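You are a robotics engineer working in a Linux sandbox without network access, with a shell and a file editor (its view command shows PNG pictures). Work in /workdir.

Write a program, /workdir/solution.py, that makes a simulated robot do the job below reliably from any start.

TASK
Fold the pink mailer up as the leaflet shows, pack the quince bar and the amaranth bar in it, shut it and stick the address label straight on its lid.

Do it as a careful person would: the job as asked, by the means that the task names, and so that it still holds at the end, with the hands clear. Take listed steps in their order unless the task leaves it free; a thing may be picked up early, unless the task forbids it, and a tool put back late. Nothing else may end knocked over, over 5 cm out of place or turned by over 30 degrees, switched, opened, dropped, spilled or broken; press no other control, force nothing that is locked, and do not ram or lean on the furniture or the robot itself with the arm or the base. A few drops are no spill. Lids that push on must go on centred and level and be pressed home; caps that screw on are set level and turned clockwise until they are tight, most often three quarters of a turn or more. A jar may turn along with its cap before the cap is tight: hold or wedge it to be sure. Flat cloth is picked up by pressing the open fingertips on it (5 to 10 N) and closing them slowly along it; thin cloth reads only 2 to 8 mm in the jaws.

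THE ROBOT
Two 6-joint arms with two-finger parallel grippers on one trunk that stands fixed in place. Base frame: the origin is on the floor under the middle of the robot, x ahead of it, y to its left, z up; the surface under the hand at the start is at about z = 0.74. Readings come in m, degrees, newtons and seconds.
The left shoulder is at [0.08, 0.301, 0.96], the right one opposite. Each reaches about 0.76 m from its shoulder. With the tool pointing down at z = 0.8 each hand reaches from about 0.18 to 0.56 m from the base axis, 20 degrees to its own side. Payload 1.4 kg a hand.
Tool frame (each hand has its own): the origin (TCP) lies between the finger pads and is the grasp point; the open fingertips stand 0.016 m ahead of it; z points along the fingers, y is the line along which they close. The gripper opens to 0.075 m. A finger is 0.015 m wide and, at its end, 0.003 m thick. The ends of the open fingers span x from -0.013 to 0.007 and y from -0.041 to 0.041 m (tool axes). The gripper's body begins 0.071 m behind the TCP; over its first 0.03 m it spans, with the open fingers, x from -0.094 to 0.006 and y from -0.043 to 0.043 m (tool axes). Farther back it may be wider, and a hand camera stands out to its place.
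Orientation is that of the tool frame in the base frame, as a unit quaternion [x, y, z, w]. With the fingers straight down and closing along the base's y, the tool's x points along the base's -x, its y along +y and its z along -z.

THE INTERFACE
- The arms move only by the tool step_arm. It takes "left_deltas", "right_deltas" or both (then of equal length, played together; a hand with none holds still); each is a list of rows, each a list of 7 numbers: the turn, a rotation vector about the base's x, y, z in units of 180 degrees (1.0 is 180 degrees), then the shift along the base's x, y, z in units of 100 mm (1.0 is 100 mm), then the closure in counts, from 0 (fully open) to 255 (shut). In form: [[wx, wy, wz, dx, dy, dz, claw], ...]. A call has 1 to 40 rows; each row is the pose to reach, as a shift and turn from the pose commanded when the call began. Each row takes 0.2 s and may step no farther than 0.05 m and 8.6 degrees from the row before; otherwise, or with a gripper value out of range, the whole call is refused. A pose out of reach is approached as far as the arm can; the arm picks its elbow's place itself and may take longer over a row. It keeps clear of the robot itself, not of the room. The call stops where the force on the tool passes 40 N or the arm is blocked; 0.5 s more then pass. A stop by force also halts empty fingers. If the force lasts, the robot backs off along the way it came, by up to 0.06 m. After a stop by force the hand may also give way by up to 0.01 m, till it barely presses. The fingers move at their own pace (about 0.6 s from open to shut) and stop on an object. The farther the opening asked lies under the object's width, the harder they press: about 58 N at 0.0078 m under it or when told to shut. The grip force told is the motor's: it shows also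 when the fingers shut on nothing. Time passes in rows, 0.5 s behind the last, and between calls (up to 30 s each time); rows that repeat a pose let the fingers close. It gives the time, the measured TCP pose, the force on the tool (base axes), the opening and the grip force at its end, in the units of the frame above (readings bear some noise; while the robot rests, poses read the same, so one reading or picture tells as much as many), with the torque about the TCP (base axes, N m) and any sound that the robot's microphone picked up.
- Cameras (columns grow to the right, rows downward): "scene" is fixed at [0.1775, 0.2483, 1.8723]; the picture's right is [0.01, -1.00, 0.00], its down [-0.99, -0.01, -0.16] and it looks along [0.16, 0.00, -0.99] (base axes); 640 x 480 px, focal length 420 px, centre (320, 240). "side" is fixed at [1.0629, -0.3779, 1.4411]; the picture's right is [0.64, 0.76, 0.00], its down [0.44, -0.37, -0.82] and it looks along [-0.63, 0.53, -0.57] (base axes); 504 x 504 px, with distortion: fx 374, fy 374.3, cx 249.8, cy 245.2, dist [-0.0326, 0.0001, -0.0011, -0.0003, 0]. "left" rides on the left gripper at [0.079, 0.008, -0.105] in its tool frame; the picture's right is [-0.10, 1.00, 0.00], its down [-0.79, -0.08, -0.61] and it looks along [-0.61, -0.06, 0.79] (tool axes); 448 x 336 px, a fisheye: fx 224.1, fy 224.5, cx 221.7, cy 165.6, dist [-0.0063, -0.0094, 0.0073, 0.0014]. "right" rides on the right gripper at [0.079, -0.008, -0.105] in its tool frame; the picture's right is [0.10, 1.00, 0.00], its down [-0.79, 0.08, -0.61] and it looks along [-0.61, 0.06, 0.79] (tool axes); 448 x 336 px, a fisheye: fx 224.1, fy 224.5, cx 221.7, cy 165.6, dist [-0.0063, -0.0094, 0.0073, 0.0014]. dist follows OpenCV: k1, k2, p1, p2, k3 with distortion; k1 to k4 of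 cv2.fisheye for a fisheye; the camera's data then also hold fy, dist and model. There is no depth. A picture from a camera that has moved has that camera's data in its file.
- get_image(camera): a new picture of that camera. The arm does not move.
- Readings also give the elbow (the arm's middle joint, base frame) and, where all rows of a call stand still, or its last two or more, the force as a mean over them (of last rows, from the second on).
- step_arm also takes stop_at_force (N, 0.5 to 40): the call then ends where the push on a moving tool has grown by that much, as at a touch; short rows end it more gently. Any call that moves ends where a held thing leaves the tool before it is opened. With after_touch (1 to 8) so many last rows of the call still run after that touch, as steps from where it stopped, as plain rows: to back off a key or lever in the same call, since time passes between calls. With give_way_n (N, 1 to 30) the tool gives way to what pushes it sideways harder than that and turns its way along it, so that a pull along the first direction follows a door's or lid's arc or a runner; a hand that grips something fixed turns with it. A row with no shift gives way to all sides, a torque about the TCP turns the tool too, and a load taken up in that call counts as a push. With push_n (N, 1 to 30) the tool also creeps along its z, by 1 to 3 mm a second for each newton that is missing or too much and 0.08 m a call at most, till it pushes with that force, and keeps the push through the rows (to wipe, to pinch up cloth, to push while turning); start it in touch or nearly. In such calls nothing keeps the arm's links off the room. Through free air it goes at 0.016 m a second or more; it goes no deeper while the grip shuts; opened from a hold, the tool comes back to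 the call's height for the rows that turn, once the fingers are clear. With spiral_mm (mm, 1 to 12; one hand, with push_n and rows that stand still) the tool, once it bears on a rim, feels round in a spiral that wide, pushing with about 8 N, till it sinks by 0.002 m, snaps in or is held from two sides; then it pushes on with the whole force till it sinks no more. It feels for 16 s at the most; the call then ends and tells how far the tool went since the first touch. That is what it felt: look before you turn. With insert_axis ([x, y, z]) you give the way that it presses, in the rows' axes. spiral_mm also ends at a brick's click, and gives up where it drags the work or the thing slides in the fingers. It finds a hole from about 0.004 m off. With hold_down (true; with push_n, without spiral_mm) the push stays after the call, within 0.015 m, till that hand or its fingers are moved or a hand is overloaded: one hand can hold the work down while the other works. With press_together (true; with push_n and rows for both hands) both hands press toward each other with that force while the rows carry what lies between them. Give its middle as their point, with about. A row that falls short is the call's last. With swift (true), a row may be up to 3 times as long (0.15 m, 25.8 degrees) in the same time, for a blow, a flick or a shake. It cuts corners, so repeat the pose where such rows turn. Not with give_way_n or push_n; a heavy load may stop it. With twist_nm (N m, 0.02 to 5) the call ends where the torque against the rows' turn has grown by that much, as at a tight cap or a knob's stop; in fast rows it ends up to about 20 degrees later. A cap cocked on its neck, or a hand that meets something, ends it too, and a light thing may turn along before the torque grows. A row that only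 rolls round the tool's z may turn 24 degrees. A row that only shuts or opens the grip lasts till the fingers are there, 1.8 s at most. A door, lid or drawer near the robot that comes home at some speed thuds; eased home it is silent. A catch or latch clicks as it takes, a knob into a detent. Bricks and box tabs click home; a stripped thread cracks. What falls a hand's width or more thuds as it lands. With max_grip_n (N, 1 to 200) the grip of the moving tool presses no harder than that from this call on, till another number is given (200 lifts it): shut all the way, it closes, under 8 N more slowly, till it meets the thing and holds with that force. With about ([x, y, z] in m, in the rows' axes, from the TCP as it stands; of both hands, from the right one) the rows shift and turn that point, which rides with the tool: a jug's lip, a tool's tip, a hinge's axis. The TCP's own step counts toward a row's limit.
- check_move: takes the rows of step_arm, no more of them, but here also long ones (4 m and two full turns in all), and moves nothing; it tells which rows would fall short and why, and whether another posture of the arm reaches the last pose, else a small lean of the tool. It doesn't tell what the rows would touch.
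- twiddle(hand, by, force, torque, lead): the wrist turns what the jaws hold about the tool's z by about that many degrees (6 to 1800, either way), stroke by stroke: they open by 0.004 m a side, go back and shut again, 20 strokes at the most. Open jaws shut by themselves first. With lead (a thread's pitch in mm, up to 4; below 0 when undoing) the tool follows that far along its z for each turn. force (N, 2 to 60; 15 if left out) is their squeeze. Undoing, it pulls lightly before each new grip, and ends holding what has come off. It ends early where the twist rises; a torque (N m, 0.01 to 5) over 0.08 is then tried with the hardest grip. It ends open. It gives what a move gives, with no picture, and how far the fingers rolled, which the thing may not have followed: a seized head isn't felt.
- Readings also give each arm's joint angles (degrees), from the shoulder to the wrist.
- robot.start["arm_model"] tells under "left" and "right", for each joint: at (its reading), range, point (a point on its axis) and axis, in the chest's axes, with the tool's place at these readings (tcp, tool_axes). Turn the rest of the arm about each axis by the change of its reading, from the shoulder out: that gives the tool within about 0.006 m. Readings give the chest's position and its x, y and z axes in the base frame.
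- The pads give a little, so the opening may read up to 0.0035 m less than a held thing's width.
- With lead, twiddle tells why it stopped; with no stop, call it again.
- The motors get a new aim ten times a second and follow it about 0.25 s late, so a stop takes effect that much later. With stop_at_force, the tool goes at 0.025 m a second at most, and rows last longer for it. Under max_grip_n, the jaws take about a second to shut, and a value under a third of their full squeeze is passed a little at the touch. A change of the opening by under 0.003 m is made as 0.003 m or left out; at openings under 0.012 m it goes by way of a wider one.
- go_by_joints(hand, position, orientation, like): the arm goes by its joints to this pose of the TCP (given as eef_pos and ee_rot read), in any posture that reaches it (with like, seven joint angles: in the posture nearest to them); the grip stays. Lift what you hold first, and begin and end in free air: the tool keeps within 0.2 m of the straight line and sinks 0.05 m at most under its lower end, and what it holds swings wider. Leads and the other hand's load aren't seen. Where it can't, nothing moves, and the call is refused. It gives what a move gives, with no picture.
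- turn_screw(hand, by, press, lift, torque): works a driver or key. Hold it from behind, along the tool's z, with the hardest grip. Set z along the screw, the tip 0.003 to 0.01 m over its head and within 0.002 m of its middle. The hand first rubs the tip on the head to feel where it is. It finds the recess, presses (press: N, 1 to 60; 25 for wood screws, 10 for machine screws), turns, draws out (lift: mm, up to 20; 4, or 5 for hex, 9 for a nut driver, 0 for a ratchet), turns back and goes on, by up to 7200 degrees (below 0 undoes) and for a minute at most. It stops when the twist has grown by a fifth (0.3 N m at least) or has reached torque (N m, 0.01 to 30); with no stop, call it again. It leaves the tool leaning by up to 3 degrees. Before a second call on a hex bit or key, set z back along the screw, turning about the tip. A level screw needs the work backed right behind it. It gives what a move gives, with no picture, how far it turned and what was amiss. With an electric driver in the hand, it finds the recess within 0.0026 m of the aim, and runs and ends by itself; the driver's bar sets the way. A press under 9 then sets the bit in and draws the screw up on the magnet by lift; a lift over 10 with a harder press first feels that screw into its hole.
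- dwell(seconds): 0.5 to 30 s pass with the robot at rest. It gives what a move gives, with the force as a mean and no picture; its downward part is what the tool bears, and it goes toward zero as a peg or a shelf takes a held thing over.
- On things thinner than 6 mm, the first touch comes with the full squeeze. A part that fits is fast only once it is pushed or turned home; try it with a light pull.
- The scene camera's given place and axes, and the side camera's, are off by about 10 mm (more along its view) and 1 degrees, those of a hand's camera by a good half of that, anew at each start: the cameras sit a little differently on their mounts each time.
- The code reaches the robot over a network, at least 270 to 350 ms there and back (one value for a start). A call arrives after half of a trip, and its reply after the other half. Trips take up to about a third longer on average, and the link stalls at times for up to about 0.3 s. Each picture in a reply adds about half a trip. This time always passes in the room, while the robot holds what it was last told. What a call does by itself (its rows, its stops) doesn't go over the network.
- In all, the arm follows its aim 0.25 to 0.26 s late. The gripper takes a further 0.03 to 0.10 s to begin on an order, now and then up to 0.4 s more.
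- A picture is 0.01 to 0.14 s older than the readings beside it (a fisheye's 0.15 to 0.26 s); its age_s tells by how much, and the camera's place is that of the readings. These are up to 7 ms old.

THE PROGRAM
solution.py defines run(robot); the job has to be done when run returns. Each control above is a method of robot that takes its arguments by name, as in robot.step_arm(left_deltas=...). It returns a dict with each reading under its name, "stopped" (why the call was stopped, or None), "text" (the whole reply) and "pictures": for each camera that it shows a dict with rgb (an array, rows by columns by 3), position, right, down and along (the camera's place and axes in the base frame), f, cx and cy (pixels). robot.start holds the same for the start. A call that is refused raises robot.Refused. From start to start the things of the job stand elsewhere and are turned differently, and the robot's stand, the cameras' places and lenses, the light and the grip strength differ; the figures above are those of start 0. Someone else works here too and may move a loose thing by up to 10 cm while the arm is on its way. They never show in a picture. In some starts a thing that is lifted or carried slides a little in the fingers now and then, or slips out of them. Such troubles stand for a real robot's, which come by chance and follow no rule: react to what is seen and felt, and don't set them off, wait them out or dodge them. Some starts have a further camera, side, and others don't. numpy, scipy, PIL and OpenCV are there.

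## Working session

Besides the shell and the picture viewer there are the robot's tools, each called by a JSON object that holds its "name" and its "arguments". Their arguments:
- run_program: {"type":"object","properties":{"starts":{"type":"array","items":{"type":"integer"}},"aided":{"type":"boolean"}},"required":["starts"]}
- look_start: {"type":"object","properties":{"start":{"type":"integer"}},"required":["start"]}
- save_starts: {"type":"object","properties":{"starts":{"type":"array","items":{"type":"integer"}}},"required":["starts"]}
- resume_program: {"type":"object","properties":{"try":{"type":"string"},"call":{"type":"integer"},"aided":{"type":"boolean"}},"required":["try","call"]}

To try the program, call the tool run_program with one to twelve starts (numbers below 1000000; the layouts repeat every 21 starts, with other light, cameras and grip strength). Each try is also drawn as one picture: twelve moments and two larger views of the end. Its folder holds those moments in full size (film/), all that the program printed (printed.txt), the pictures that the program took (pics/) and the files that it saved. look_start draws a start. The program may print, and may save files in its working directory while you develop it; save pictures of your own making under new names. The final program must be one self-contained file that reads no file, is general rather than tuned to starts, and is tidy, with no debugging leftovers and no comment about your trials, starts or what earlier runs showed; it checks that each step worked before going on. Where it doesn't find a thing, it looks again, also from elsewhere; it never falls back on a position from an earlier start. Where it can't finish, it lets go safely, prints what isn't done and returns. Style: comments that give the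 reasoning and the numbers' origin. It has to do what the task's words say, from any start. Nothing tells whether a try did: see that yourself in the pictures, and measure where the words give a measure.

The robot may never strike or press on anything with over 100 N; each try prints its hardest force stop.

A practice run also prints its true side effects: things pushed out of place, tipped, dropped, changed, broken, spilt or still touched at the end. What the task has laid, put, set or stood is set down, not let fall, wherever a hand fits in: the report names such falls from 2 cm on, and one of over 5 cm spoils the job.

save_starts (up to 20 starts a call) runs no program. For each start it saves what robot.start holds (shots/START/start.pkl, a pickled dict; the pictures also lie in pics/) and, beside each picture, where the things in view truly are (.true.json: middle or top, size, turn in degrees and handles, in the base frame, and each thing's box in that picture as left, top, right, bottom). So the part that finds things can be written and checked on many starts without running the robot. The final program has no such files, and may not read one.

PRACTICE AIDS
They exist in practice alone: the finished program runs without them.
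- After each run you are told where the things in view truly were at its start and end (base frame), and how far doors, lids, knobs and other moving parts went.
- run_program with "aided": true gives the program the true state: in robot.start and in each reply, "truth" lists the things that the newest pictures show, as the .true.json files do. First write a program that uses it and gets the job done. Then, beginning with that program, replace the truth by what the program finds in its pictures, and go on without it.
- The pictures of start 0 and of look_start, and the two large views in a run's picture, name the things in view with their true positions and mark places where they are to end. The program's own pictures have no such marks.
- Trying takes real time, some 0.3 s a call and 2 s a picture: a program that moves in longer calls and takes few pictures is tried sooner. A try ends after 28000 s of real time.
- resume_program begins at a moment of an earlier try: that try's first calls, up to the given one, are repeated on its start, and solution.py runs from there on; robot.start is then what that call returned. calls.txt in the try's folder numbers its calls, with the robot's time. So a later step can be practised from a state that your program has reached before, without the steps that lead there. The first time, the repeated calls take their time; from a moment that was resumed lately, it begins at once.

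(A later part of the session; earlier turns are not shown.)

```bash
cd /workdir; cat src/e_job.py; cat src/g_finish.py
```

```text
# ----------------------------------------------------------------------------------------- the job

# The mailer's stations (x, y, yaw). At each, the hands reach the flaps in hand from both sides within
# their joints' ranges, and stay off the robot's chest and the label feeder on the right.
FOR_WALLS = (0.385, 0.08, 0)
FOR_SIDES = (0.385, 0.105, -90)
FOR_PACKING = (0.41, 0.08, -38)
FOR_LID = (0.4, 0.07, -81)
OUT_OF_THE_WAY = (0.43, -0.03, -60)

# The blank turns about the middle of its smallest enclosing circle (radius 245 mm). It is slid by two
# fingertips that press on it, at spots well inside its outline.
HUB = np.array([0, 0.045, 0])
SPOTS = np.vstack([block(span(-66, 66, 23), span(-92, 200, 23)), block((-140, -115, 115, 140), (-30, 0, 30))])

# Left of y = 0.385 the bars are clear of the turning blank and of the hands that fold it. Their places
# there begin at both ends of the reach, so that the first bar leaves room for the second.
ASIDE = 0.385
BAR_PLACES = [(x / 100, y) for x in (53, 40, 54, 38, 51, 42, 36, 34, 32, 49, 44, 46) for y in (0.47, 0.45, 0.43, 0.5)]
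LID_TOP = 71.5


class Bench(Arms):
    """Finds the things, and keeps track of the mailer."""

    def __init__(self, robot):
        super().__init__(robot)
        self.box = {}
        self.table = self.label = None

    def at(self, x, y, z=0):
        """A point of the mailer's frame (mm, z from the table) in the base frame."""
        origin, axes = box_pose(self.box)
        return origin + axes @ (x, y, z) / 1000

    def on_box(self, point):
        origin, axes = box_pose(self.box)
        return (point - origin) @ axes * 1000

    def along(self, x, y, z=0):
        return box_pose(self.box)[1] @ (x, y, z)

    def to(self, x, y, z, axes=None, gap=None, push=None):
        return Aim(self.at(x, y, z), axes, gap, push)

    def tilted(self, azimuth, tilt, camera, side=1):
        """lean() in the mailer's frame; side = -1 gives the mirror image."""
        if side < 0:
            azimuth, camera = 180 - azimuth, 180 - camera
        return lean(self.box['yaw'] + azimuth, tilt, self.box['yaw'] + camera)

    def inside_table(self, point):
        return cv2.pointPolygonTest(self.table, (point[0] * 1000, point[1] * 1000), True) / 1000

    def off_feeder(self, tip, axes):
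        """Whether a hand at this pose keeps 15 mm from the label and its feeder (144 x 120 mm in all)."""
        origin, turn = standing(*self.label[:3])
        x, y, z = ((np.vstack([BULK, ZERO]) @ axes.T + tip - origin) @ turn).T
        return not np.any((abs(x - 0.032) < 0.087) & (abs(y) < 0.075) & (z < FEEDER_TOP - TABLE + 0.015))

    def on_table(self, station):
        """The station, moved out if need be: the front wall, 52 mm off its middle, gets pressed down."""
        edge = 0.5 - self.inside_table((0.5, station[1]))
        return max(station[0], edge + 0.062), *station[1:]

    def place(self):
        return np.array([self.box[key] for key in PLACE])

    def off_station(self, station):
        x, y, yaw = self.place() - station
        return np.hypot(x, y) > 0.012 or abs(wrap(yaw)) > 5

    def overview(self):
        """The scene camera's picture with the hands parked; an arm in its way turns to the rear meanwhile."""
        self.park()
        picture = self.picture('scene')
        if picture.aslant:
            self.park(LEFT if picture.pose[0][1] > 0 else RIGHT, out=115)
            picture = self.picture('scene')
            self.park()
        return picture

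    def from_hand(self, hand, turn, radius, tilt=0):
        """A picture from 0.28 m over the table (the lid stands 0.23 m high), so far out from the shoulder."""
        view = Aim(shoulder(hand) + radius * toward(turn), lean(turn, tilt, turn + 180), OPEN)
        self.go(hand, *self.swing(hand, self.raised(hand, view, 0.06 * Z)), STILL, speed=0.2)
        picture = self.picture(hand)
        self.park(hand)
        return picture

    def search(self, what, find, least, hands):
        """Looks for a thing with the scene camera, and then with the hands from several places."""
        found = find(self.overview())
        for turn, (radius, tilt), hand in itertools.product((0, -35, 35), ((0.33, 15), (0.25, 0)), hands):
            if found.score > least:
                break
            found = find(self.from_hand(hand, turn, radius, tilt))
        if found.score <= least:
            raise Trouble(f'{what} is not to be found')
        return found

    def from_above(self):
        """A picture of the mailer from above: the scene camera's if that hangs overhead, else a hand's."""
        picture = self.picture('scene')
        if not picture.aslant:
            return picture
        hand, middle = LEFT if self.box['y'] > 0 else RIGHT, self.at(0, 0)
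        distance = np.linalg.norm((middle - shoulder(hand))[:2])
        return self.from_hand(hand, heading(hand, middle), min(distance - 0.05, 0.36))

    def look(self, guesses=None, *pictures):
        """Fits the mailer's place anew, and the folds in `guesses`, each from the best of its angles."""
        guesses, pictures = guesses or {}, pictures or [self.from_above()]
        for picture in pictures:
            picture.mind_table(self.table)

        def misfit(state):
            return np.mean([picture.misfit(state) for picture in pictures])

        def fit(state):
            states = ({**state, 'base': 0, **dict(zip(guesses, angles))}
                      for angles in itertools.product(*guesses.values()))
            state = min(states, key=misfit)
            # A fold that the outline hardly shows can run astray; the guess then stands.
            fitted, placed = (fit_mailer(pictures, state, free) for free in (PLACE + tuple(guesses), PLACE))
            return fitted if misfit(fitted) < misfit(placed) + 0.005 else placed

        state = fit(fit(self.box))          # the second round picks its guesses at the right place
        if misfit(state) > 0.1:             # it has been pushed, or someone has moved it
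            found = pictures[0].find_mailer(self.box, 0.15, 45)
            state = min(state, fit({**self.box, **dict(zip(PLACE, found))}), key=misfit)
        self.box = state

    def look_closely(self, hand, view, guesses):
        """Fits folds that the scene camera sees edge on, in a picture that this hand takes at the aim `view`."""
        place = self.place()
        self.go(hand, *self.swing(hand, view), STILL, speed=0.2)
        self.look(guesses, self.picture(hand))
        self.box.update(zip(PLACE, place))
        self.park()

    def look_again(self):
        """With the hands at the mailer, makes sure that nobody has moved it while they came."""
        before = self.place()
        self.look({}, self.picture('scene'))
        if self.off_station(before):
            raise Trouble('the mailer has been moved')
        self.box.update(zip(PLACE, before))

    def view_poses(self, hand, count, seed):
        """Varied poses, like those of the work, from which this hand's camera sees the blank's middle."""
        random, poses = np.random.default_rng(seed), []
        for _ in range(4000):
            middle = self.at(*random.uniform((-50, -10), (50, 90)))
            out = heading(hand, middle)
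            roll = np.linspace(-90, 90, count)[len(poses)]
            axes = lean(out + random.uniform(-100, 100), random.uniform(5, 48), out + 180 + roll)
            # The fingertips then lie in the picture's middle, and the blank's middle 20 degrees above.
            sight = axes @ (-0.31, 0, 0.95)
            tip = middle - sight * random.uniform(0.24, 0.3) + axes @ (-0.078, 0, 0.121)
            if sight[2] < -0.65 and tip[2] > FEEDER_TOP + 0.035 and tip[0] < 0.55 and self.reachable(hand, tip, axes):
                poses.append(Aim(tip, axes, OPEN))
                if len(poses) == count:
                    break
        return poses

    def calibrate(self, count):
        """Adds `count` views of the flat blank from each hand to the calibration."""
        before = self.overview()
        views = [self.calibration.view('scene', before, self.box)]
        for hand in HANDS:
            for aim in self.view_poses(hand, count, len(self.calibration.views)):
                self.go(hand, *self.swing(hand, aim), STILL, speed=0.2)
                views.append(self.calibration.view(hand, self.picture(hand), self.box))
            self.go(hand, self.shifted(hand, 0.03 * Z), speed=0.2)
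            self.park()
        views = [view for view in views if view]
        if any(sum(view.camera == hand for view in views) < 3 for hand in HANDS):
            raise Trouble('the hands do not see the blank clearly')
        after = self.overview()
        first, last = (picture.find_mailer(self.box, 0.15, 15) for picture in (before, after))
        if np.hypot(first.x - last.x, first.y - last.y) > 0.005 or abs(wrap(first.yaw - last.yaw)) > 1.5:
            raise Trouble('the blank was moved while the hands were viewing it')
        self.box = self.calibration.add(views, self.box)
        after.pose = self.calibration.camera_pose(after, self.calibration.errors['scene'])
        self.table = after.find_table()

    def back_off(self):
        """From wherever a step broke off: lets go, draws the fingers straight back and parks."""
        paths = {hand: [RELAX, Aim(gap=min(self.width(hand) + 12, OPEN)), STILL] for hand in HANDS}
        self.move(paths, max_grip_n=200)
        for hand in HANDS:
            way = [self.aim[hand]]
            while way[-1].tip[2] < TABLE + 0.14:
                way.append(self.raised(hand, way[-1], 0.008 * Z - 0.008 * way[-1].axes[:, 2] * (len(way) < 6)))
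            for _ in range(10):             # out to the side, clear of the lid, as far as the wrist can follow
                aim = self.raised(hand, way[-1], -0.01 * SIGN[hand] * Y)
                if SIGN[hand] * aim.tip[1] > -0.25 and self.reachable(hand, *aim[:2], 2):
                    way.append(aim)
            self.go(hand, *way)
        self.park()
        for hand in HANDS:
            self.settle(hand)


class Job(Bench):
    """The steps. Each begins with the hands parked and a fresh look, so that it can be tried again."""

    def __init__(self, robot):
        super().__init__(robot)
        self.packed = []                    # the bars in the box
        self.held_label = None              # once the right hand has the label: the side its camera is on

    def attempt(self, name, step, tries=6):
        """Runs a step, backing off and starting it over after any trouble; tells whether it got done."""
        for _ in range(tries):
            try:
                step()
                return True
            except Trouble as trouble:
                print(f'Trouble while trying to {name}: {trouble}')
            for _ in range(3):
                try:
                    self.back_off()
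                    break
                except Trouble as trouble:
                    print(f'Trouble while backing off: {trouble}')
        return False

    # ------------------------------------------------------------------------------- getting ready

    def survey(self):
        self.find_blank()
        self.calibrate(5)
        self.find_label()

    def find_blank(self):
        found = self.search('the blank', lambda picture: picture.find_mailer(
            {'x': 0.45, 'y': 0, 'yaw': 0}, 0.35, 180), 0.5, HANDS)
        self.box = dict(zip(PLACE, found))

    def find_label(self):
        self.label = self.search(
            'the label', lambda picture: picture.find_label((0.45, -0.3, 0), 0.35, 180), 0.78, [RIGHT])

    def see_bar(self, name, picture, near=(0.45, 0.25), reach=0.45):
        picture.shown *= picture.tabletop(self.table)           # the room around has the same colours
        return picture.find_bar(name, near, reach)

    def find_bar(self, name):
        return self.search(f'the {name}', partial(self.see_bar, name), 0.5, [LEFT])

    def bar_grip(self, bar, for_packing):
        """Tool axes that take a bar across its width, as upright as the reach allows, or None.

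        Only a lean of 12 degrees along the bar fits between the mailer's walls.
        """
        tip = np.array([bar.x, bar.y, TABLE + 0.006])
        leans = [(0, 12)] if for_packing else itertools.product((0, 7, -7), (12, 22, 0, 32, -12, 42, -22))
        ends = sorted((bar.yaw, bar.yaw + 180), key=lambda end: abs(wrap(end - heading(LEFT, tip))))
        for (across, tilt), end in itertools.product(leans, ends):
            axes = rotation(toward(end) * across) @ lean(end, tilt, end + 180)
            if all(self.reachable(LEFT, tip + Z * up, axes, 6) for up in (0, 0.08)):
                return axes
        return None

    def rake_in(self, bar):
        """Draws a bar that lies beyond the grip's reach 8 cm nearer, with the shut fingers behind it."""
        out = heading(LEFT, np.array(bar[:2]))
        behind = np.array([bar.x, bar.y, TABLE + 0.01]) + 0.062 * toward(out)
        axes = next((axes for axes in (lean(out, tilt, out + 180) for tilt in range(20, 60, 5))
                     if self.reachable(LEFT, behind + 0.04 * Z, axes, 3)), None)
        if axes is None:
            raise Trouble('a bar lies out of reach')
        self.go(LEFT, *self.swing(LEFT, Aim(behind + 0.04 * Z, axes, 0)), speed=0.2)
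        self.go(LEFT, Aim(behind), Aim(behind - 0.11 * toward(out)), Aim(behind - 0.09 * toward(out) + 0.08 * Z),
                speed=0.06)

    def take_bar(self, name, bar, for_packing):
        """Grips a bar; gives the bar's yaw as the hand's camera saw it just before."""
        for _ in range(4):
            axes = self.bar_grip(bar, for_packing)
            if axes is None:
                raise Trouble(f'the {name} lies where the hand cannot take it')
            tip = np.array([bar.x, bar.y, TABLE + 0.006])
            self.go(LEFT, *self.swing(LEFT, Aim(tip + 0.08 * Z, axes, OPEN)), STILL, speed=0.2)
            seen = self.see_bar(name, self.picture(LEFT), bar, 0.14)
            if seen.score < 0.4:
                raise Trouble(f'the {name} is no longer where it was')
            turn = wrap(2 * (seen.yaw - bar.yaw)) / 2
            settled = np.hypot(seen.x - bar.x, seen.y - bar.y) < 0.015 and abs(turn) < 6
            bar = seen
            if settled:
                break
        tip = np.array([bar.x, bar.y, TABLE + max(0.006, lowest(axes, OPEN) + 0.003)])
        self.go(LEFT, Aim(tip + 0.03 * Z, rotation(Z * turn) @ axes), Aim(tip), speed=0.07)
        # Shut on a corner of a bar that has been moved meanwhile, the jaws would throw it over.
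        seen = self.see_bar(name, self.picture(LEFT), bar, 0.04)
        if np.hypot(seen.x - bar.x, seen.y - bar.y) > 0.015:
            raise Trouble(f'the {name} does not lie between the fingers')
        self.go(LEFT, SHUT, STILL, STILL, STILL, max_grip_n=18)
        if 14 < self.width(LEFT) < 24:      # it stands on edge: a finger at its top lays it over
            aside = max((s * 0.06 * toward(bar.yaw + 90) for s in (-1, 1)), key=lambda by: self.inside_table(tip + by))
< truncated lines 304-499 >
...h on the tuck flap shuts the lid, and then bends the flap down over the front wall."""
        def on_tuck(lid, tuck, roll, off=4.5):
            return self.across(*lid_outside(lid, 44, tuck, off)[0], roll)

        self.box['tuck'] = 28
        way = self.over_lid(on_tuck(lid, tuck, 0, 30))
        self.go(LEFT, *self.swing(LEFT, way[0]), *way[1:], speed=0.18)
        self.go(LEFT, *(on_tuck(angle, tuck, 0) for angle in span(lid, 70)), on_tuck(84, tuck + 5, 15),
                on_tuck(90, 25, 30), speed=0.07)
        # The flap meets the wall at about 50 degrees.
        self.go(LEFT, on_tuck(90, 44, 35)._replace(push=self.along(0, 3, -3)), STILL, speed=0.04)
        self.wait(5)
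        self.go(LEFT, on_tuck(90, 25, 30), on_tuck(70, 25, 15), on_tuck(45, 25, 0, 15), self.to(-150, -80, 205), speed=0.1)

    def crease_tuck(self, lid, tuck):
        """Pushes the flap's edge toward the lid's hinge: folded to 130 degrees, it comes to rest at 77."""
        def on_edge(lid, tuck, force=0, beyond=0):
            # The edge lies 15 mm up the finger's tapering back, which the roll keeps square to the push.
            roll = np.interp(tuck, (30, 135), (8, 28))
            c, s = cos_sin(roll)
            y, z = lid_outside(lid, 61, tuck, 0)[0]
            return self.across(y + 15 * s - 10 * c + beyond, z - 15 * c - 10 * s, roll, force)

        way = self.over_lid(on_edge(lid, tuck, 0, -20))
        self.go(LEFT, *self.swing(LEFT, way[0]), *way[1:], speed=0.18)
        # A level start meets the edge at the right height, even if the hand is 10 mm short of it.
        self.go(LEFT, on_edge(lid, tuck, 3, 12), speed=0.03)
        for fold in span(tuck + 35, 132, 20):
            self.go(LEFT, on_edge(35, fold, 4), speed=0.03)
        self.wait(7)
        self.go(LEFT, on_edge(38, 105), on_edge(40, 75, 0, -15), speed=0.06)
        self.go(LEFT, self.shifted(LEFT, 0.06 * Z), self.to(-150, -80, 205), speed=0.15)

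    def tuck_in(self, lid, tuck):
        """Pinched over its crease to 108 degrees or more, the flap's edge comes down inside the box."""
        def fingers_at(front, rear, force=0):
            y, z = rear - front
            return self.across(*(front + rear) / 2, np.degrees(np.arctan2(z, y)), force, np.hypot(y, z))

        def on_both(lid, tuck, force, off=1.5, radius=42):
            # The rear finger leaves the lid 7 mm of room to rise, so that the edge passes over the front wall.
            return fingers_at(lid_outside(lid, radius, tuck, off)[0],
                              lid_outside(lid, 99.5 - radius, off=off + 7)[0], force)

        near = on_both(lid, tuck, 0, 17.5, 26)
        way = self.over_lid(near._replace(tip=near.tip - 0.045 * near.axes[:, 2]))
        self.go(LEFT, *self.swing(LEFT, way[0]), *way[1:], speed=0.18)
        self.go(LEFT, near, on_both(lid, tuck, 0, 5.5, 38), speed=0.06)
        for step in ((lid - 2, tuck + 18, 3), (38, 127, 4), (50, 127, 3), (63, 122, 2)):
            self.go(LEFT, on_both(*step), speed=0.03)
        self.go(LEFT, fingers_at(np.array([-62, 77]), lid_outside(64, 60, off=1.5)[0]),
                fingers_at(np.array([-72, 62]), lid_outside(80, 60, off=1.5)[0]), speed=0.03)
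        self.go(LEFT, self.shifted(LEFT, 0.07 * Z), speed=0.05)

    def press_lid(self):
        """Only the flap's friction keeps the lid shut, so its crease is given time to set."""
        self.go(LEFT, *self.swing(LEFT, self.to(0, -28, 140, self.tilted(0, 15, 180), 0)), speed=0.15)
        self.go(LEFT, self.to(0, -30, 95), self.to(0, -30, LID_TOP), speed=0.025, stop_at_force=30)
        self.go(LEFT, Aim(push=-14 * Z), STILL)
        self.wait(12)
        self.go(LEFT, self.to(0, -30, 82, push=ZERO), speed=0.02)
        self.go(LEFT, self.to(0, -30, 140), self.to(-110, -30, 170))

    def shut_lid(self):
        """Creases the lid and its tuck flap and steers the flap in, each as far as a look shows it is needed."""
        def guesses():
            return {'lid': (0, 20, 38, 55, 76)} | ({'tuck': (0, 25, 55, 88)} if 'tuck' in self.box else {})

        self.look(guesses())
        pushed = False
        for _ in range(8):
            # From above, a lid that has sprung up looks much like a shut one; from the side it does not.
            view = self.raised(RIGHT, self.to(190, 10, 130, self.tilted(180, 30, 270), 0), ZERO)
            self.go(RIGHT, *self.swing(RIGHT, view), STILL, speed=0.18)
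            side_view = self.picture(RIGHT)
            self.look(guesses(), self.from_above(), side_view)
            lid, tuck = self.box['lid'], self.box.get('tuck', 0)
            # A shut lid hides behind the far wall and reads 87 degrees; one that is ajar reads 81 at the most.
            if lid > 68 and fit_mailer([side_view], {**self.box, 'lid': 76, 'tuck': 92}, (*PLACE, 'lid'))['lid'] > 84:
                self.box.update(lid=90, tuck=90)
                return self.park()
            if pushed and lid < 28:         # the lid has not yielded: a wing catches on the top of its wall
                self.park()
                for hand in HANDS:
                    self.turn_in_wing(hand)
                pushed = False
                continue
            pushed = True
            # The right hand holds the box down by its right wall's top, leaning out of the wing's way.
            self.go(RIGHT, self.to(130, -20, 115, self.straddling(1, 32, 25)), self.to(100, 0, 80),
                    self.to(83.5, 0, 80), speed=0.12)
            self.go(RIGHT, self.to(83, 0, 73), Aim(push=-17 * Z), speed=0.02)
            if lid > 68:
                self.press_lid()
            elif lid < 28 or tuck < 16:
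                self.crease_lid(lid, tuck)
            elif tuck < 62:
                self.crease_tuck(lid, tuck)
            else:
                self.tuck_in(lid, tuck)
                self.press_lid()
            self.go(RIGHT, RELAX, self.to(130, 0, 115))
            self.park(LEFT)
        raise Trouble('the lid does not stay shut')

    # ------------------------------------------------------------------------------ leaflet 8: label

    @staticmethod
    def label_aim(label, pitch, camera_side, bend, gap, shift=ZERO):
        """The lower finger 17 mm under the label's free end, with that end bent up by `bend` degrees.

        The end stands out 24 mm over the feeder, and bends just behind its edge: at a third of the label.
        """
        into = toward(label.yaw)
        axes = lean(label.yaw, 90 - pitch, label.yaw + 90 * camera_side)
        upward = into * cos_sin(pitch)[1] + Z * cos_sin(pitch)[0]
        end = -13.3 * into + 26.7 * (Z * cos_sin(bend)[1] - into * cos_sin(bend)[0])
        tip = end + 17 * axes[:, 2] + gap / 2 * upward + shift
        return Aim(np.array([label.x, label.y, FEEDER_TOP]) + tip / 1000, axes, gap)

    @staticmethod
    def label_gap(pitch):
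        """With the lower fingertip 14 mm under the feeder's top, the upper one passes 18 mm over it."""
        return min(32 / cos_sin(pitch)[0], OPEN)

    def label_grip(self, label):
        """The flattest pitch of the fingers that the arm allows, and the side for the camera.

        Over 75 degrees, the upper finger would land on the feeder. The camera is better on the right,
        where the box need not be turned for it.
        """
        behind = -22 * toward(label.yaw)
        for pitch, side in sorted(itertools.product(range(40, 76, 5), (-1, 1)), key=lambda grip: grip[0] + 7 * grip[1]):
            aims = [self.label_aim(label, pitch, side, 0, self.label_gap(pitch), behind + up * Z) for up in (-4, 30, 70)]
            aims.append(self.label_aim(label, pitch, side, pitch, 0, -8 * toward(label.yaw)))
            if all(self.reachable(RIGHT, *aim[:2], 5) for aim in aims):
                return pitch, side
        raise Trouble('the label lies out of reach')

    def turn_box(self):
        """Turns the shut box some 25 degrees to the left, with a push at the front wall's right end."""
        axes = self.tilted(120, 25, 300)
        self.go(RIGHT, *self.swing(RIGHT, self.to(75, -80, 110, axes, 0)), self.to(75, -72, 25), speed=0.2)
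        self.go(RIGHT, self.to(77, -50, 25), self.to(86, -8, 25), self.to(95, -30, 25), self.to(110, -50, 110), speed=0.05)
        self.park()
        self.box['yaw'] += 22
        self.look()

    def peel_label(self, label):
        """Takes the label by its free end."""
        for _ in range(4):
            pitch, camera_side = self.label_grip(label)
            # Off to the side, the camera sees the whole label past the fingers.
            view = self.label_aim(label, pitch, camera_side, 0, 52, 55 * Z - 22 * toward(label.yaw))
            aside = view._replace(tip=view.tip - 0.035 * view.axes[:, 0])
            self.go(RIGHT, *self.swing(RIGHT, aside if self.reachable(RIGHT, *aside[:2], 2) else view), STILL, speed=0.2)
            seen = self.picture(RIGHT).find_label(label, 0.13, 30)
            if seen.score < 0.6:
                raise Trouble('the label is no longer where it was')
            settled = np.hypot(seen.x - label.x, seen.y - label.y) < 0.015 and abs(wrap(seen.yaw - label.yaw)) < 5
            label = seen
            if settled:
                break

        def aim(bend, gap, shift=ZERO):
            return self.label_aim(label, pitch, camera_side, bend, gap, shift)

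        wide, behind, under = self.label_gap(pitch), -22 * toward(label.yaw), (17 * cos_sin(pitch)[1] - 14) * Z
        self.go(RIGHT, aim(0, wide, behind + 45 * Z), aim(0, wide, behind + under), speed=0.12)
        self.go(RIGHT, aim(0, wide, under), STILL, speed=0.04)
        # The pad bends the end up till it lies along the fingers, which would else squeeze it out like a pip.
        # It stays put while the upper finger closes: slowly, as arm and gripper lag by different times.
        self.held_label = camera_side
        with suppress(Trouble):             # the glue has the finger by now, so a stop is no reason to let go
            self.go(RIGHT, *(aim(bend, wide) for bend in span(10, pitch)), STILL, STILL, aim(pitch, 0), speed=0.015)
        self.go(RIGHT, aim(pitch, 0), STILL, STILL, speed=0.03)
        back = -0.03 * self.aim[RIGHT].axes[:, 2]
        self.go(RIGHT, self.shifted(RIGHT, back), self.shifted(RIGHT, 1.5 * back + 0.09 * Z), STILL, speed=0.04)
        if self.picture(RIGHT).find_label(label, 0.02, 10).score > 0.75:
            self.held_label = None
            raise Trouble('the label has stayed on the feeder')

    def press_label(self, y):
        self.go(LEFT, RELAX, self.shifted(LEFT, 0.015 * Z), self.to(17, y, LID_TOP + 15), self.to(17, y, LID_TOP + 5))
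        self.go(LEFT, self.to(17, y, LID_TOP), Aim(push=-6 * Z), STILL, speed=0.02)

    def lay_label(self):
        """Lays the label across the lid, 17 mm right of its middle as the leaflet shows, and presses it on."""
        axes, far = self.tilted(90, 45, 90 + 90 * self.held_label), np.array([17, 40])

        def laying(slope, up=0):
            # Two thirds of the label (53 mm) sink flat about its far edge; 10 mm more stay along the fingers.
            c, s = cos_sin(slope)
            return self.to(far[0], far[1] - 53.3 * c - 7, LID_TOP + 53.3 * s + 7 + up, axes, 0)

        self.move({RIGHT: self.swing(RIGHT, laying(45, 45)),
                   LEFT: self.swing(LEFT, self.to(-110, 65, 160, self.tilted(-30, 38, 150), 0))}, speed=0.15)
        self.go(RIGHT, laying(45, 14))
        # The label lies a little differently in each grip. Resting on its edge, where no glue takes, it still slides.
        for _ in range(4):
            self.go(RIGHT, laying(25), STILL, STILL, speed=0.03)
            edge = self.picture('scene').find_label_edge((*self.at(17, 39)[:2], self.box['yaw'] + 90))
            off = self.on_box(np.array([edge.x, edge.y, TABLE]))[:2] - (17, 39)
            askew = wrap(edge.yaw - self.box['yaw'] - 90)
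            turned = abs(askew) > 7         # a label of 22 pixels shows its turn to some 4 degrees only
            if edge.score < 0.5 or (abs(off) < (8, 3)).all() and not turned:
                break
            if turned:                      # as the hand turns it back, the edge swings aside by 1 mm a degree
                axes = rotation(-askew * np.sign(axes[2, 1]) * axes[:, 1]) @ axes
                off[0] += askew
            far = far - off
        self.go(RIGHT, *map(laying, span(25, 0)), STILL, speed=0.03)
        # The left hand holds the label down while the right one draws its finger off the glue.
        self.go(LEFT, self.to(7, 32, LID_TOP + 20))
        self.press_label(24)
        self.go(RIGHT, self.shifted(RIGHT, 0.002 * Z, gap=14), STILL, self.shifted(RIGHT, self.along(0, -0.03, 0.001)),
                speed=0.03)
        self.go(RIGHT, self.to(57, -75, 130), self.to(150, -60, 150))
        for y in (0, -18, -32, 34):
            self.press_label(y)
        self.go(LEFT, RELAX, self.shifted(LEFT, 0.03 * Z), self.to(-110, 0, 170), speed=0.12)
        self.park()

    def stick_label(self):
        for _ in range(3):
            top = self.from_above()
            self.look({}, top)
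            stuck = top.find_stuck_label((*self.at(17, 0)[:2], self.box['yaw'] + 90))
            if stuck.score > 0.5:
                askew = abs(wrap(stuck.yaw - self.box['yaw'] - 90))
                if askew > 8:
                    print(f'The label sticks {askew:.0f} degrees askew.')
                return
            if self.held_label is None or self.overview().find_label(self.label, 0.15, 45).score > 0.78:
                self.find_label()
                if self.label_grip(self.label)[1] > 0 and self.box['yaw'] < -66:
                    self.turn_box()         # with its camera on the left, the wrist cannot roll far enough
                self.peel_label(self.label)
            self.lay_label()
        raise Trouble('the label is not on the lid')


def run(robot):
    job = Job(robot)
    steps = [('find the blank', job.survey), ('set the bars aside', job.clear_table),
             ('bring the blank within reach', job.bring_blank), ('start the folds', job.start_folds),
             ('raise the back wall', job.raise_back), ('raise the front wall', job.raise_front),
             ('fold the ears', job.fold_ears)]
    steps += [(f'fold the {hand} side wall', partial(job.fold_side, hand)) for hand in HANDS]
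    steps += [(f'pack the {name}', partial(job.pack, name)) for name in BARS]
    steps += [(f'fold the {hand} wing', partial(job.fold_wing, hand)) for hand in (RIGHT, LEFT)]
    steps += [('shut the lid', job.shut_lid), ('stick the label on', job.stick_label),
              ('check that the lid has stayed shut', job.shut_lid)]
    for number, (name, step) in enumerate(steps):
        if not job.attempt(name, step):
            print('Not done: ' + '; '.join(name for name, _ in steps[number:]))
            return
    print('The mailer is folded, packed, shut and labelled.')
```

```bash
cd /workdir; cat dev.py | head -120; cat wrapper.py; cat sm.sh; cat mk.sh; ls runs | tail -20
```

```text
"""logging around main.py: dev.log, pictures, job states for resume"""
import copy, sys, os, pickle, inspect, time, traceback, json, glob
import numpy as np, cv2, main as M
from main import *
CFG=json.load(open('/workdir/cfg.json'))
NAMES={'front wall':'front','back wall':'back','lid':'lid','tuck flap':'tuck'}
for h in HANDS: NAMES.update({f'{h} outer wall':f'{h} outer',f'{h} wall top':f'{h} top',f'{h} inner wall':f'{h} inner',f'{h} front ear':f'{h} front ear',f'{h} back ear':f'{h} back ear',f'{h} lid wing':f'{h} wing'})
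SHORT=lambda n: ''.join(w[0] for w in n.split()).upper() if ' ' in n else n
def where():
    return [(f.function,f.lineno) for f in inspect.stack(0) if f.filename.endswith('main.py') and f.function not in ('move','go','picture','wait','attempt','run','<lambda>','<listcomp>','<genexpr>')]
class Spy:
    def __init__(s,r):
        s.r=r; s.Refused=r.Refused; s.start=r.start; s.n=CFG.get('call',0); s.log=open('dev.log','w'); s.T={}; s.shown={}; s.t=r.start['time']; s.take(r.start); s.job=None
    def say(s,*a): print(*a,file=s.log,flush=True)
    def take(s,d):
        s.t=d.get('time',s.t)
        for t in d.get('truth') or []:
            n=t['name']
            if n=='pink mailer': s.T['box']=(round(t['centre'][0]*1000),round(t['centre'][1]*1000),round(t['yaw']))+((f"tilt{t['tilt']}",) if t.get('tilt') else ())
            elif n[12:] in NAMES: s.T[NAMES[n[12:]]]=round(t['now'])
            elif n in BARS or n=='address label': s.T[n.split()[0] if n in BARS else 'label']=tuple(round(c*1000) for c in t['centre'])+(round(t['yaw']),)+((f"tilt{t['tilt']}",) if t.get('tilt') else ())
    def changes(s):
        out=[]
        for k,v in s.T.items():
            o=s.shown.get(k)
            big=o is None or (abs(v-o)>2 if not isinstance(v,tuple) else len(v)!=len(o) or any(abs(a-b)>1 if not isinstance(a,str) else a!=b for a,b in zip(v,o)))
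            if big:
                if not(o is None and v==0): out.append(f'{SHORT(k)}={v}'.replace(' ',''))
                s.shown[k]=v
        return ' '.join(out)
    def __getattr__(s,name):
        def call(**kw):
            w=where(); tag='<'.join(f'{a}:{b}' if i==0 else a for i,(a,b) in enumerate(w[:2]))
            try: d=getattr(s.r,name)(**kw)
            except s.Refused as e: s.say('REFUSED',tag,e); raise
            s.n+=1; s.take(d); x=[]
            if name=='step_arm':
                for h in HANDS:
                    if h+'_deltas' in kw:
                        j=s.job; old=j.reply; j.reply=d; p=j.tip(h); j.reply=old
                        x.append(h[0].upper()+str(np.round(j.on_box(p) if j.box else p*1000).astype(int).tolist()).replace(' ','')+f"w{d[h+'_width']*1000:.0f}f{np.linalg.norm(d[h+'_wrist_force']):.0f}"+(f"z{d[h+'_wrist_force'][2]:.0f}" if 'lift_side' in tag else ''))
            elif name=='get_image': x.append(kw['camera'])
            if d.get('stopped'): x.append('STOP '+str(d['stopped']))
            if d.get('heard'): x.append('HEARD '+str(d['heard']))
            if 'out of reach' in d['text']: x.append('REACH')
            s.say(s.n,f'{s.t:.0f}s',tag,*x,s.changes())
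            if name=='get_image' and CFG.get('keep',True): s.last=d['pictures'][kw['camera']]
            return d
        return call
_fh=Picture.__dict__.get("_orig") or Picture.find_label_edge; Picture._orig=_fh
def fh(p,*a):
    r=_fh(p,*a); j=SPY[0].job; T=SPY[0].T; l=T.get('label',(0,0,0,0)); b=T.get('box',(round(j.box['x']*1000),round(j.box['y']*1000),round(j.box['yaw']))); c,s=cos_sin(b[2]); d=np.subtract(l[:2],b[:2])
    SPY[0].say('   held',np.round(j.on_box(np.array([r.x,r.y,TABLE]))[:2]).tolist(),round(float(wrap(r.yaw-j.box['yaw']-90)),1),round(r.score,2),'true mid',[round(d@(c,s)),round(d@(-s,c)),l[2]-740,l[3]-b[2],*l[4:]]); return r
Picture.find_label_edge=fh; SPY=[None]
_mf=Picture.__dict__.get("_mf") or Picture.misfit; Picture._mf=_mf
def mf(p,*a):
    r=_mf(p,*a)
    if sys._getframe(1).f_code.co_name=='lift_side_flap': SPY[0].say('   misfit',round(float(r),3))
    return r
Picture.misfit=mf
class Dev(Job):
    def look(s,guesses=None,*k):
        super().look(guesses,*k); P=None; r=s.robot; T=r.T
        if CFG.get('off') and k: s.box.update(zip('xy',s.at(*CFG['off'])))
        r.say('   look',{SHORT(k):round(v*1000) if k in 'xy' else round(v) for k,v in s.box.items() if k in PLACE or k in (guesses or {})},'true',T.get('box'),{SHORT(k):T.get(k) for k in guesses or {}}); return P
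    def calibrate(s,n):
        super().calibrate(n); r=s.robot
        r.say('   calibrated',[round(float(s.box[k]*m),1) for k,m in zip(PLACE,(1000,1000,1))],'true',r.T.get('box'),'views',len(s.calibration.views))
    def search(s,what,*a):
        f=super().search(what,*a); s.robot.say('   found',what,np.round(np.multiply(f,(1000,1000,1,100))).tolist()); return f
    def see_bar(s,name,pic,near=(0.45,0.25),reach=0.45):
        f=super().see_bar(name,pic,near,reach)
        if reach<0.4: s.robot.say('   sees',reach,np.round(np.multiply(f,(1000,1000,1,100))).tolist())
        if reach==0.04 and CFG.get('blind')==s.robot.n: return near
        return f
    def feel_table(s,*a):
        r=super().feel_table(*a); s.robot.say('   level',a[0],round(r,1)); return r
    def back_off(s):
        s.robot.say('   BACK OFF'); super().back_off()
    def attempt(s,name,step,tries=6):
        r=s.robot
        if s.skip and not name.startswith(s.skip): return True
        if s.until: return False
        s.skip=None
        st={k:v for k,v in s.__dict__.items() if k not in ('robot','reply','skip','until')}
        st['calibration']=copy.copy(s.calibration)
        if not name.startswith(('find','set the','bring')): st['calibration'].views=[]
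        pickle.dump(st,open(f'state_{r.n}.pkl','wb')); r.say(f'== {name} (call {r.n})'); t=time.process_time()
        def logged():
            try: step()
            except Trouble as e: r.say('   TROUBLE',e,where()[:1],traceback.extract_tb(e.__traceback__)[-1].lineno); raise
        ok=super().attempt(name,logged,CFG.get('tries',tries))
        s.until=bool(CFG.get('until')) and name.startswith(CFG['until'])
        return ok
def run(robot):
    spy=Spy(robot); SPY[0]=spy
    def make(r):
        j=Dev(spy); spy.job=j; j.skip=CFG.get('step'); j.until=False
        if CFG.get('try'):
            j.__dict__.update(pickle.load(open(f"/workdir/runs/{CFG['try']}/state_{CFG['call']}.pkl",'rb')))
        j.box.update(CFG.get('box',{})); return j
    M.Job=make
    try:
        if CFG.get('exp'):
            import importlib, exp; importlib.reload(exp); getattr(exp,CFG['exp'])(make(spy))
        else: M.run(spy)
    except Exception: spy.say(traceback.format_exc()); raise
    finally: M.Job=Job
"""development wrapper"""
import sys, os, pickle, inspect, importlib, time, traceback
sys.path.insert(0,'/workdir')
import numpy as np, cv2
import main as M; importlib.reload(M)
import dev; importlib.reload(dev)
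def run(robot): dev.run(robot)
#!/bin/sh
# sm.sh run: troubles, stops and the end state of each start
for d in /workdir/runs/$1_start*; do
  echo "$(basename $d) $(grep -c . $d/calls.txt) calls; $(grep -h '^Not done\|^The ' $d/printed.txt | cut -c1-60 | tr '\n' ' ')"
  grep -h "TROUBLE\|STOP\|REFUSED\|REACH\|Traceback\|Error" $d/dev.log | sed "s/'//g" | cut -c1-${2:-170} | head -${3:-8}
done
#!/bin/sh
cd /workdir && cat src/[a-g]_*.py > main.py
123_start104
123_start105
124_start40
125_start40
126_start40
127_start31
128_start101
128_start102
128_start108
128_start115
128_start117
128_start120
129_start106
129_start107
129_start109
129_start110
129_start111
129_start138
130_start111
131_start111
```

```bash
cd /workdir; awk '/== fold the left side/,0' runs/129_start111/dev.log | head -50 | cut -c1-200; echo ------; head -40 runs/131_start111/dev.log | cut -c1-200; for d in runs/12[389]_start*; do echo $d; awk '/== fold the left side/,/== pack/' $d/dev.log 2>/dev/null | grep -m3 "lift_side_flap.*z[0-9-]* .*[LR]T=\|pinch" | cut -c1-170; done
```

```text
== fold the left side wall (call 249)
250 695s from_above:927<look scene 
   look {'x': 395, 'y': 109, 'yaw': -87, 'back': 86, 'LO': 1, 'LT': 2, 'LI': -4} true (398, 109, -88) {'LO': 0, 'LT': 0, 'LI': 0, 'back': 86}
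251 704s fold_side:1583 R[35,-49,83]w44f3 
252 708s pinch:1288<fold_side R[37,-48,45]w2f12 box=(405,108,-87) front=89 back=82
253 712s lift_side_flap:1506<fold_side L[-208,-36,9]w60f3 
254 714s feel_table:1250<lift_side_flap L[-209,-39,2]w60f31 
255 715s feel_table:1253<lift_side_flap L[-209,-37,6]w60f5 
   level left -3.8
256 717s lift_side_flap:1509<fold_side L[-210,-39,1]w60f29 
257 719s lift_side_flap:1510<fold_side L[-205,-38,2]w60f30 R[35,-49,46]w2f9 
258 722s lift_side_flap:1512<fold_side L[-156,-40,58]w60f2 
259 727s lift_side_flap:1514<fold_side 
260 727s lift_side_flap:1515<fold_side left 
261 729s lift_side_flap:1517<fold_side L[-207,-36,54]w60f3 R[36,-50,45]w2f13 
   misfit 0.13
   misfit 0.059
262 733s lift_side_flap:1509<fold_side L[-209,-39,2]w60f31 
263 735s lift_side_flap:1510<fold_side L[-204,-37,2]w61f30 R[35,-48,46]w2f10 
264 738s lift_side_flap:1512<fold_side L[-168,-37,57]w60f4 LT=20 LI=38
265 743s lift_side_flap:1514<fold_side LI=41
266 743s lift_side_flap:1515<fold_side left 
267 745s lift_side_flap:1517<fold_side L[-205,-37,53]w60f3 R[37,-49,45]w2f14 LT=7 LI=20
   misfit 0.08
   misfit 0.169
268 747s lift_side_flap:1523<fold_side L[-207,-34,6]w60f5 LT=4 LI=17
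269 751s lift_side_flap:1524<fold_side L[-61,-36,100]w60f4 LO=59 LT=22 LI=60
270 755s lift_side_flap:1526<fold_side 
271 758s lift_side_flap:1527<fold_side L[-194,-37,122]w60f2 LT=10 LI=32
272 760s roll_side:1546<fold_side L[-185,-19,46]w0f4 LO=30
273 763s roll_side:1548<fold_side L[-99,-19,64]w50f3 LO=91 LT=15 LI=36
274 765s roll_side:1550<fold_side L[-71,-25,56]w68f2 LT=23 LI=65
275 767s roll_side:1552<fold_side L[-74,-26,38]w46f4 LFE=94 LO=87 LI=115
276 768s roll_side:1552<fold_side L[-78,-19,31]w32f4 LO=90 LI=132
277 770s seat_side:1557<fold_side L[-74,-14,27]w35f2 LT=20
278 772s seat_side:1562<fold_side L[-84,-9,16]w8f5 LFE=90 LT=56 LI=123
279 774s seat_side:1566<fold_side L[-80,-12,25]w22f5 LT=45
280 777s seat_side:1567<fold_side L[-83,-14,25]w8f5 LT=58
281 779s seat_side:1568<fold_side L[-85,-16,16]w9f21 LT=61 LI=119
282 781s seat_side:1569<fold_side L[-80,-12,20]w24f2 box=(403,108,-87) LT=49
283 783s seat_side:1562<fold_side L[-85,-10,16]w8f5 LT=58 LI=122
284 785s seat_side:1566<fold_side L[-81,-13,25]w22f3 LT=49 LI=119
285 787s seat_side:1567<fold_side L[-84,-14,26]w8f2 LT=58
286 790s seat_side:1568<fold_side L[-84,-12,23]w8f9 STOP stopped in row 6 (left hand): the force on the tool changed by as much as was asked; the commanded pose now lies on the row's line, as far alon
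287 792s seat_side:1569<fold_side L[-83,-11,19]w25f3 LT=52
288 794s seat_side:1562<fold_side L[-85,-8,14]w8f4 LT=58
289 795s seat_side:1566<fold_side L[-82,-12,24]w22f6 LT=51
290 797s seat_side:1567<fold_side L[-84,-12,24]w10f3 STOP stopped in row 1 (left hand): the held thing left the tool; the commanded pose is now the measured one box=(403,109,-87) LT=56 LI=122
291 799s seat_side:1569<fold_side L[-83,-9,23]w24f3 LT=50 LI=117
292 800s seat_side:1572<fold_side L[-87,-40,91]w28f4 box=(401,113,-86,'tilt1') LO=54 LT=33 LI=75
------
250 695s from_above:928<look scene box=(398,109,-88) quince=(408,464,750,0) amaranth=(539,462,749,0) label=(431,-378,815,-67) LFE=101 LBE=90
   look {'x': 395, 'y': 109, 'yaw': -87, 'back': 86, 'LO': 2, 'LT': 2, 'LI': -6} true (398, 109, -88) {'LO': 0, 'LT': 0, 'LI': 0, 'back': None}
251 703s fold_side:1587 R[36,-49,83]w44f5 RFE=86 front=81 RBE=102 lid=-1 RW=1 back=86 tuck=1
252 707s pinch:1289<fold_side R[37,-48,46]w2f12 box=(405,108,-88) front=89 back=82
253 711s lift_side_flap:1507<fold_side L[-209,-36,9]w60f2z2 
254 714s feel_table:1251<lift_side_flap L[-210,-39,1]w60f31z31 
255 715s feel_table:1254<lift_side_flap L[-210,-36,6]w60f7z7 
   level left -4.2
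256 717s lift_side_flap:1510<fold_side L[-210,-39,2]w60f30z30 
257 720s lift_side_flap:1513<fold_side L[-209,-37,5]w60f12z12 
258 722s lift_side_flap:1514<fold_side L[-200,-36,5]w60f7z4 R[34,-49,47]w2f13z13 
259 726s lift_side_flap:1516<fold_side L[-156,-40,64]w60f2z-1 
runs/123_start100
runs/123_start101
runs/123_start102
runs/123_start103
runs/123_start104
runs/123_start105
runs/128_start101
269 776s pinch:1285<fold_side R[41,-55,46]w3f18 box=(416,111,-89) front=90
302 866s pinch:1285<fold_side L[-39,-53,47]w3f14 
runs/128_start102
252 686s pinch:1285<fold_side R[40,-54,48]w3f15 front=90
285 775s pinch:1285<fold_side L[-40,-53,48]w3f18 box=(385,106,-90)
runs/128_start108
263 763s pinch:1285<fold_side R[41,-53,46]w3f19 box=(383,102,-89) front=90
296 856s pinch:1285<fold_side L[-40,-55,47]w3f14 box=(380,103,-89)
runs/128_start115
205 572s pinch:1285<fold_side R[41,-54,46]w3f16 front=90
247 682s pinch:1285<fold_side L[-40,-55,47]w3f19 
runs/128_start117
229 643s pinch:1285<fold_side R[41,-54,47]w3f18 back=84 front=90
267 742s pinch:1285<fold_side L[-38,-55,47]w3f19 box=(385,111,-89)
311 855s pinch:1285<fold_side L[-39,-52,50]w3f20 
runs/128_start120
221 608s pinch:1285<fold_side R[41,-55,46]w2f14 box=(398,105,-88) front=90 back=85
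254 696s pinch:1285<fold_side L[-40,-53,49]w2f16 box=(395,105,-88)
runs/129_start106
247 689s pinch:1288<fold_side R[42,-56,46]w3f14 box=(398,109,-88) front=90
280 776s pinch:1288<fold_side L[-41,-57,45]w3f15 box=(393,108,-89) back=89
runs/129_start107
237 670s pinch:1288<fold_side R[40,-54,47]w2f15 front=90
270 760s pinch:1288<fold_side L[-39,-54,48]w2f14 box=(390,109,-91) back=89
runs/129_start109
253 726s pinch:1288<fold_side R[40,-53,46]w2f16 back=87
286 818s pinch:1288<fold_side L[-39,-52,47]w2f17 
runs/129_start110
253 724s pinch:1288<fold_side R[42,-53,46]w2f16 
286 815s pinch:1288<fold_side L[-39,-54,48]w2f14 
runs/129_start111
252 708s pinch:1288<fold_side R[37,-48,45]w2f12 box=(405,108,-87) front=89 back=82
301 831s pinch:1288<carry R[20,-52,49]w2f1 box=(405,112,-84,'tilt1') front=87 back=79
307 855s pinch:1288<fold_side R[39,-52,48]w3f18 box=(397,107,-90) front=89
runs/129_start138
273 724s pinch:1288<fold_side R[41,-54,46]w2f15 box=(386,105,-89) front=90
316 833s pinch:1288<fold_side L[-39,-55,47]w2f16 box=(381,106,-88)
```

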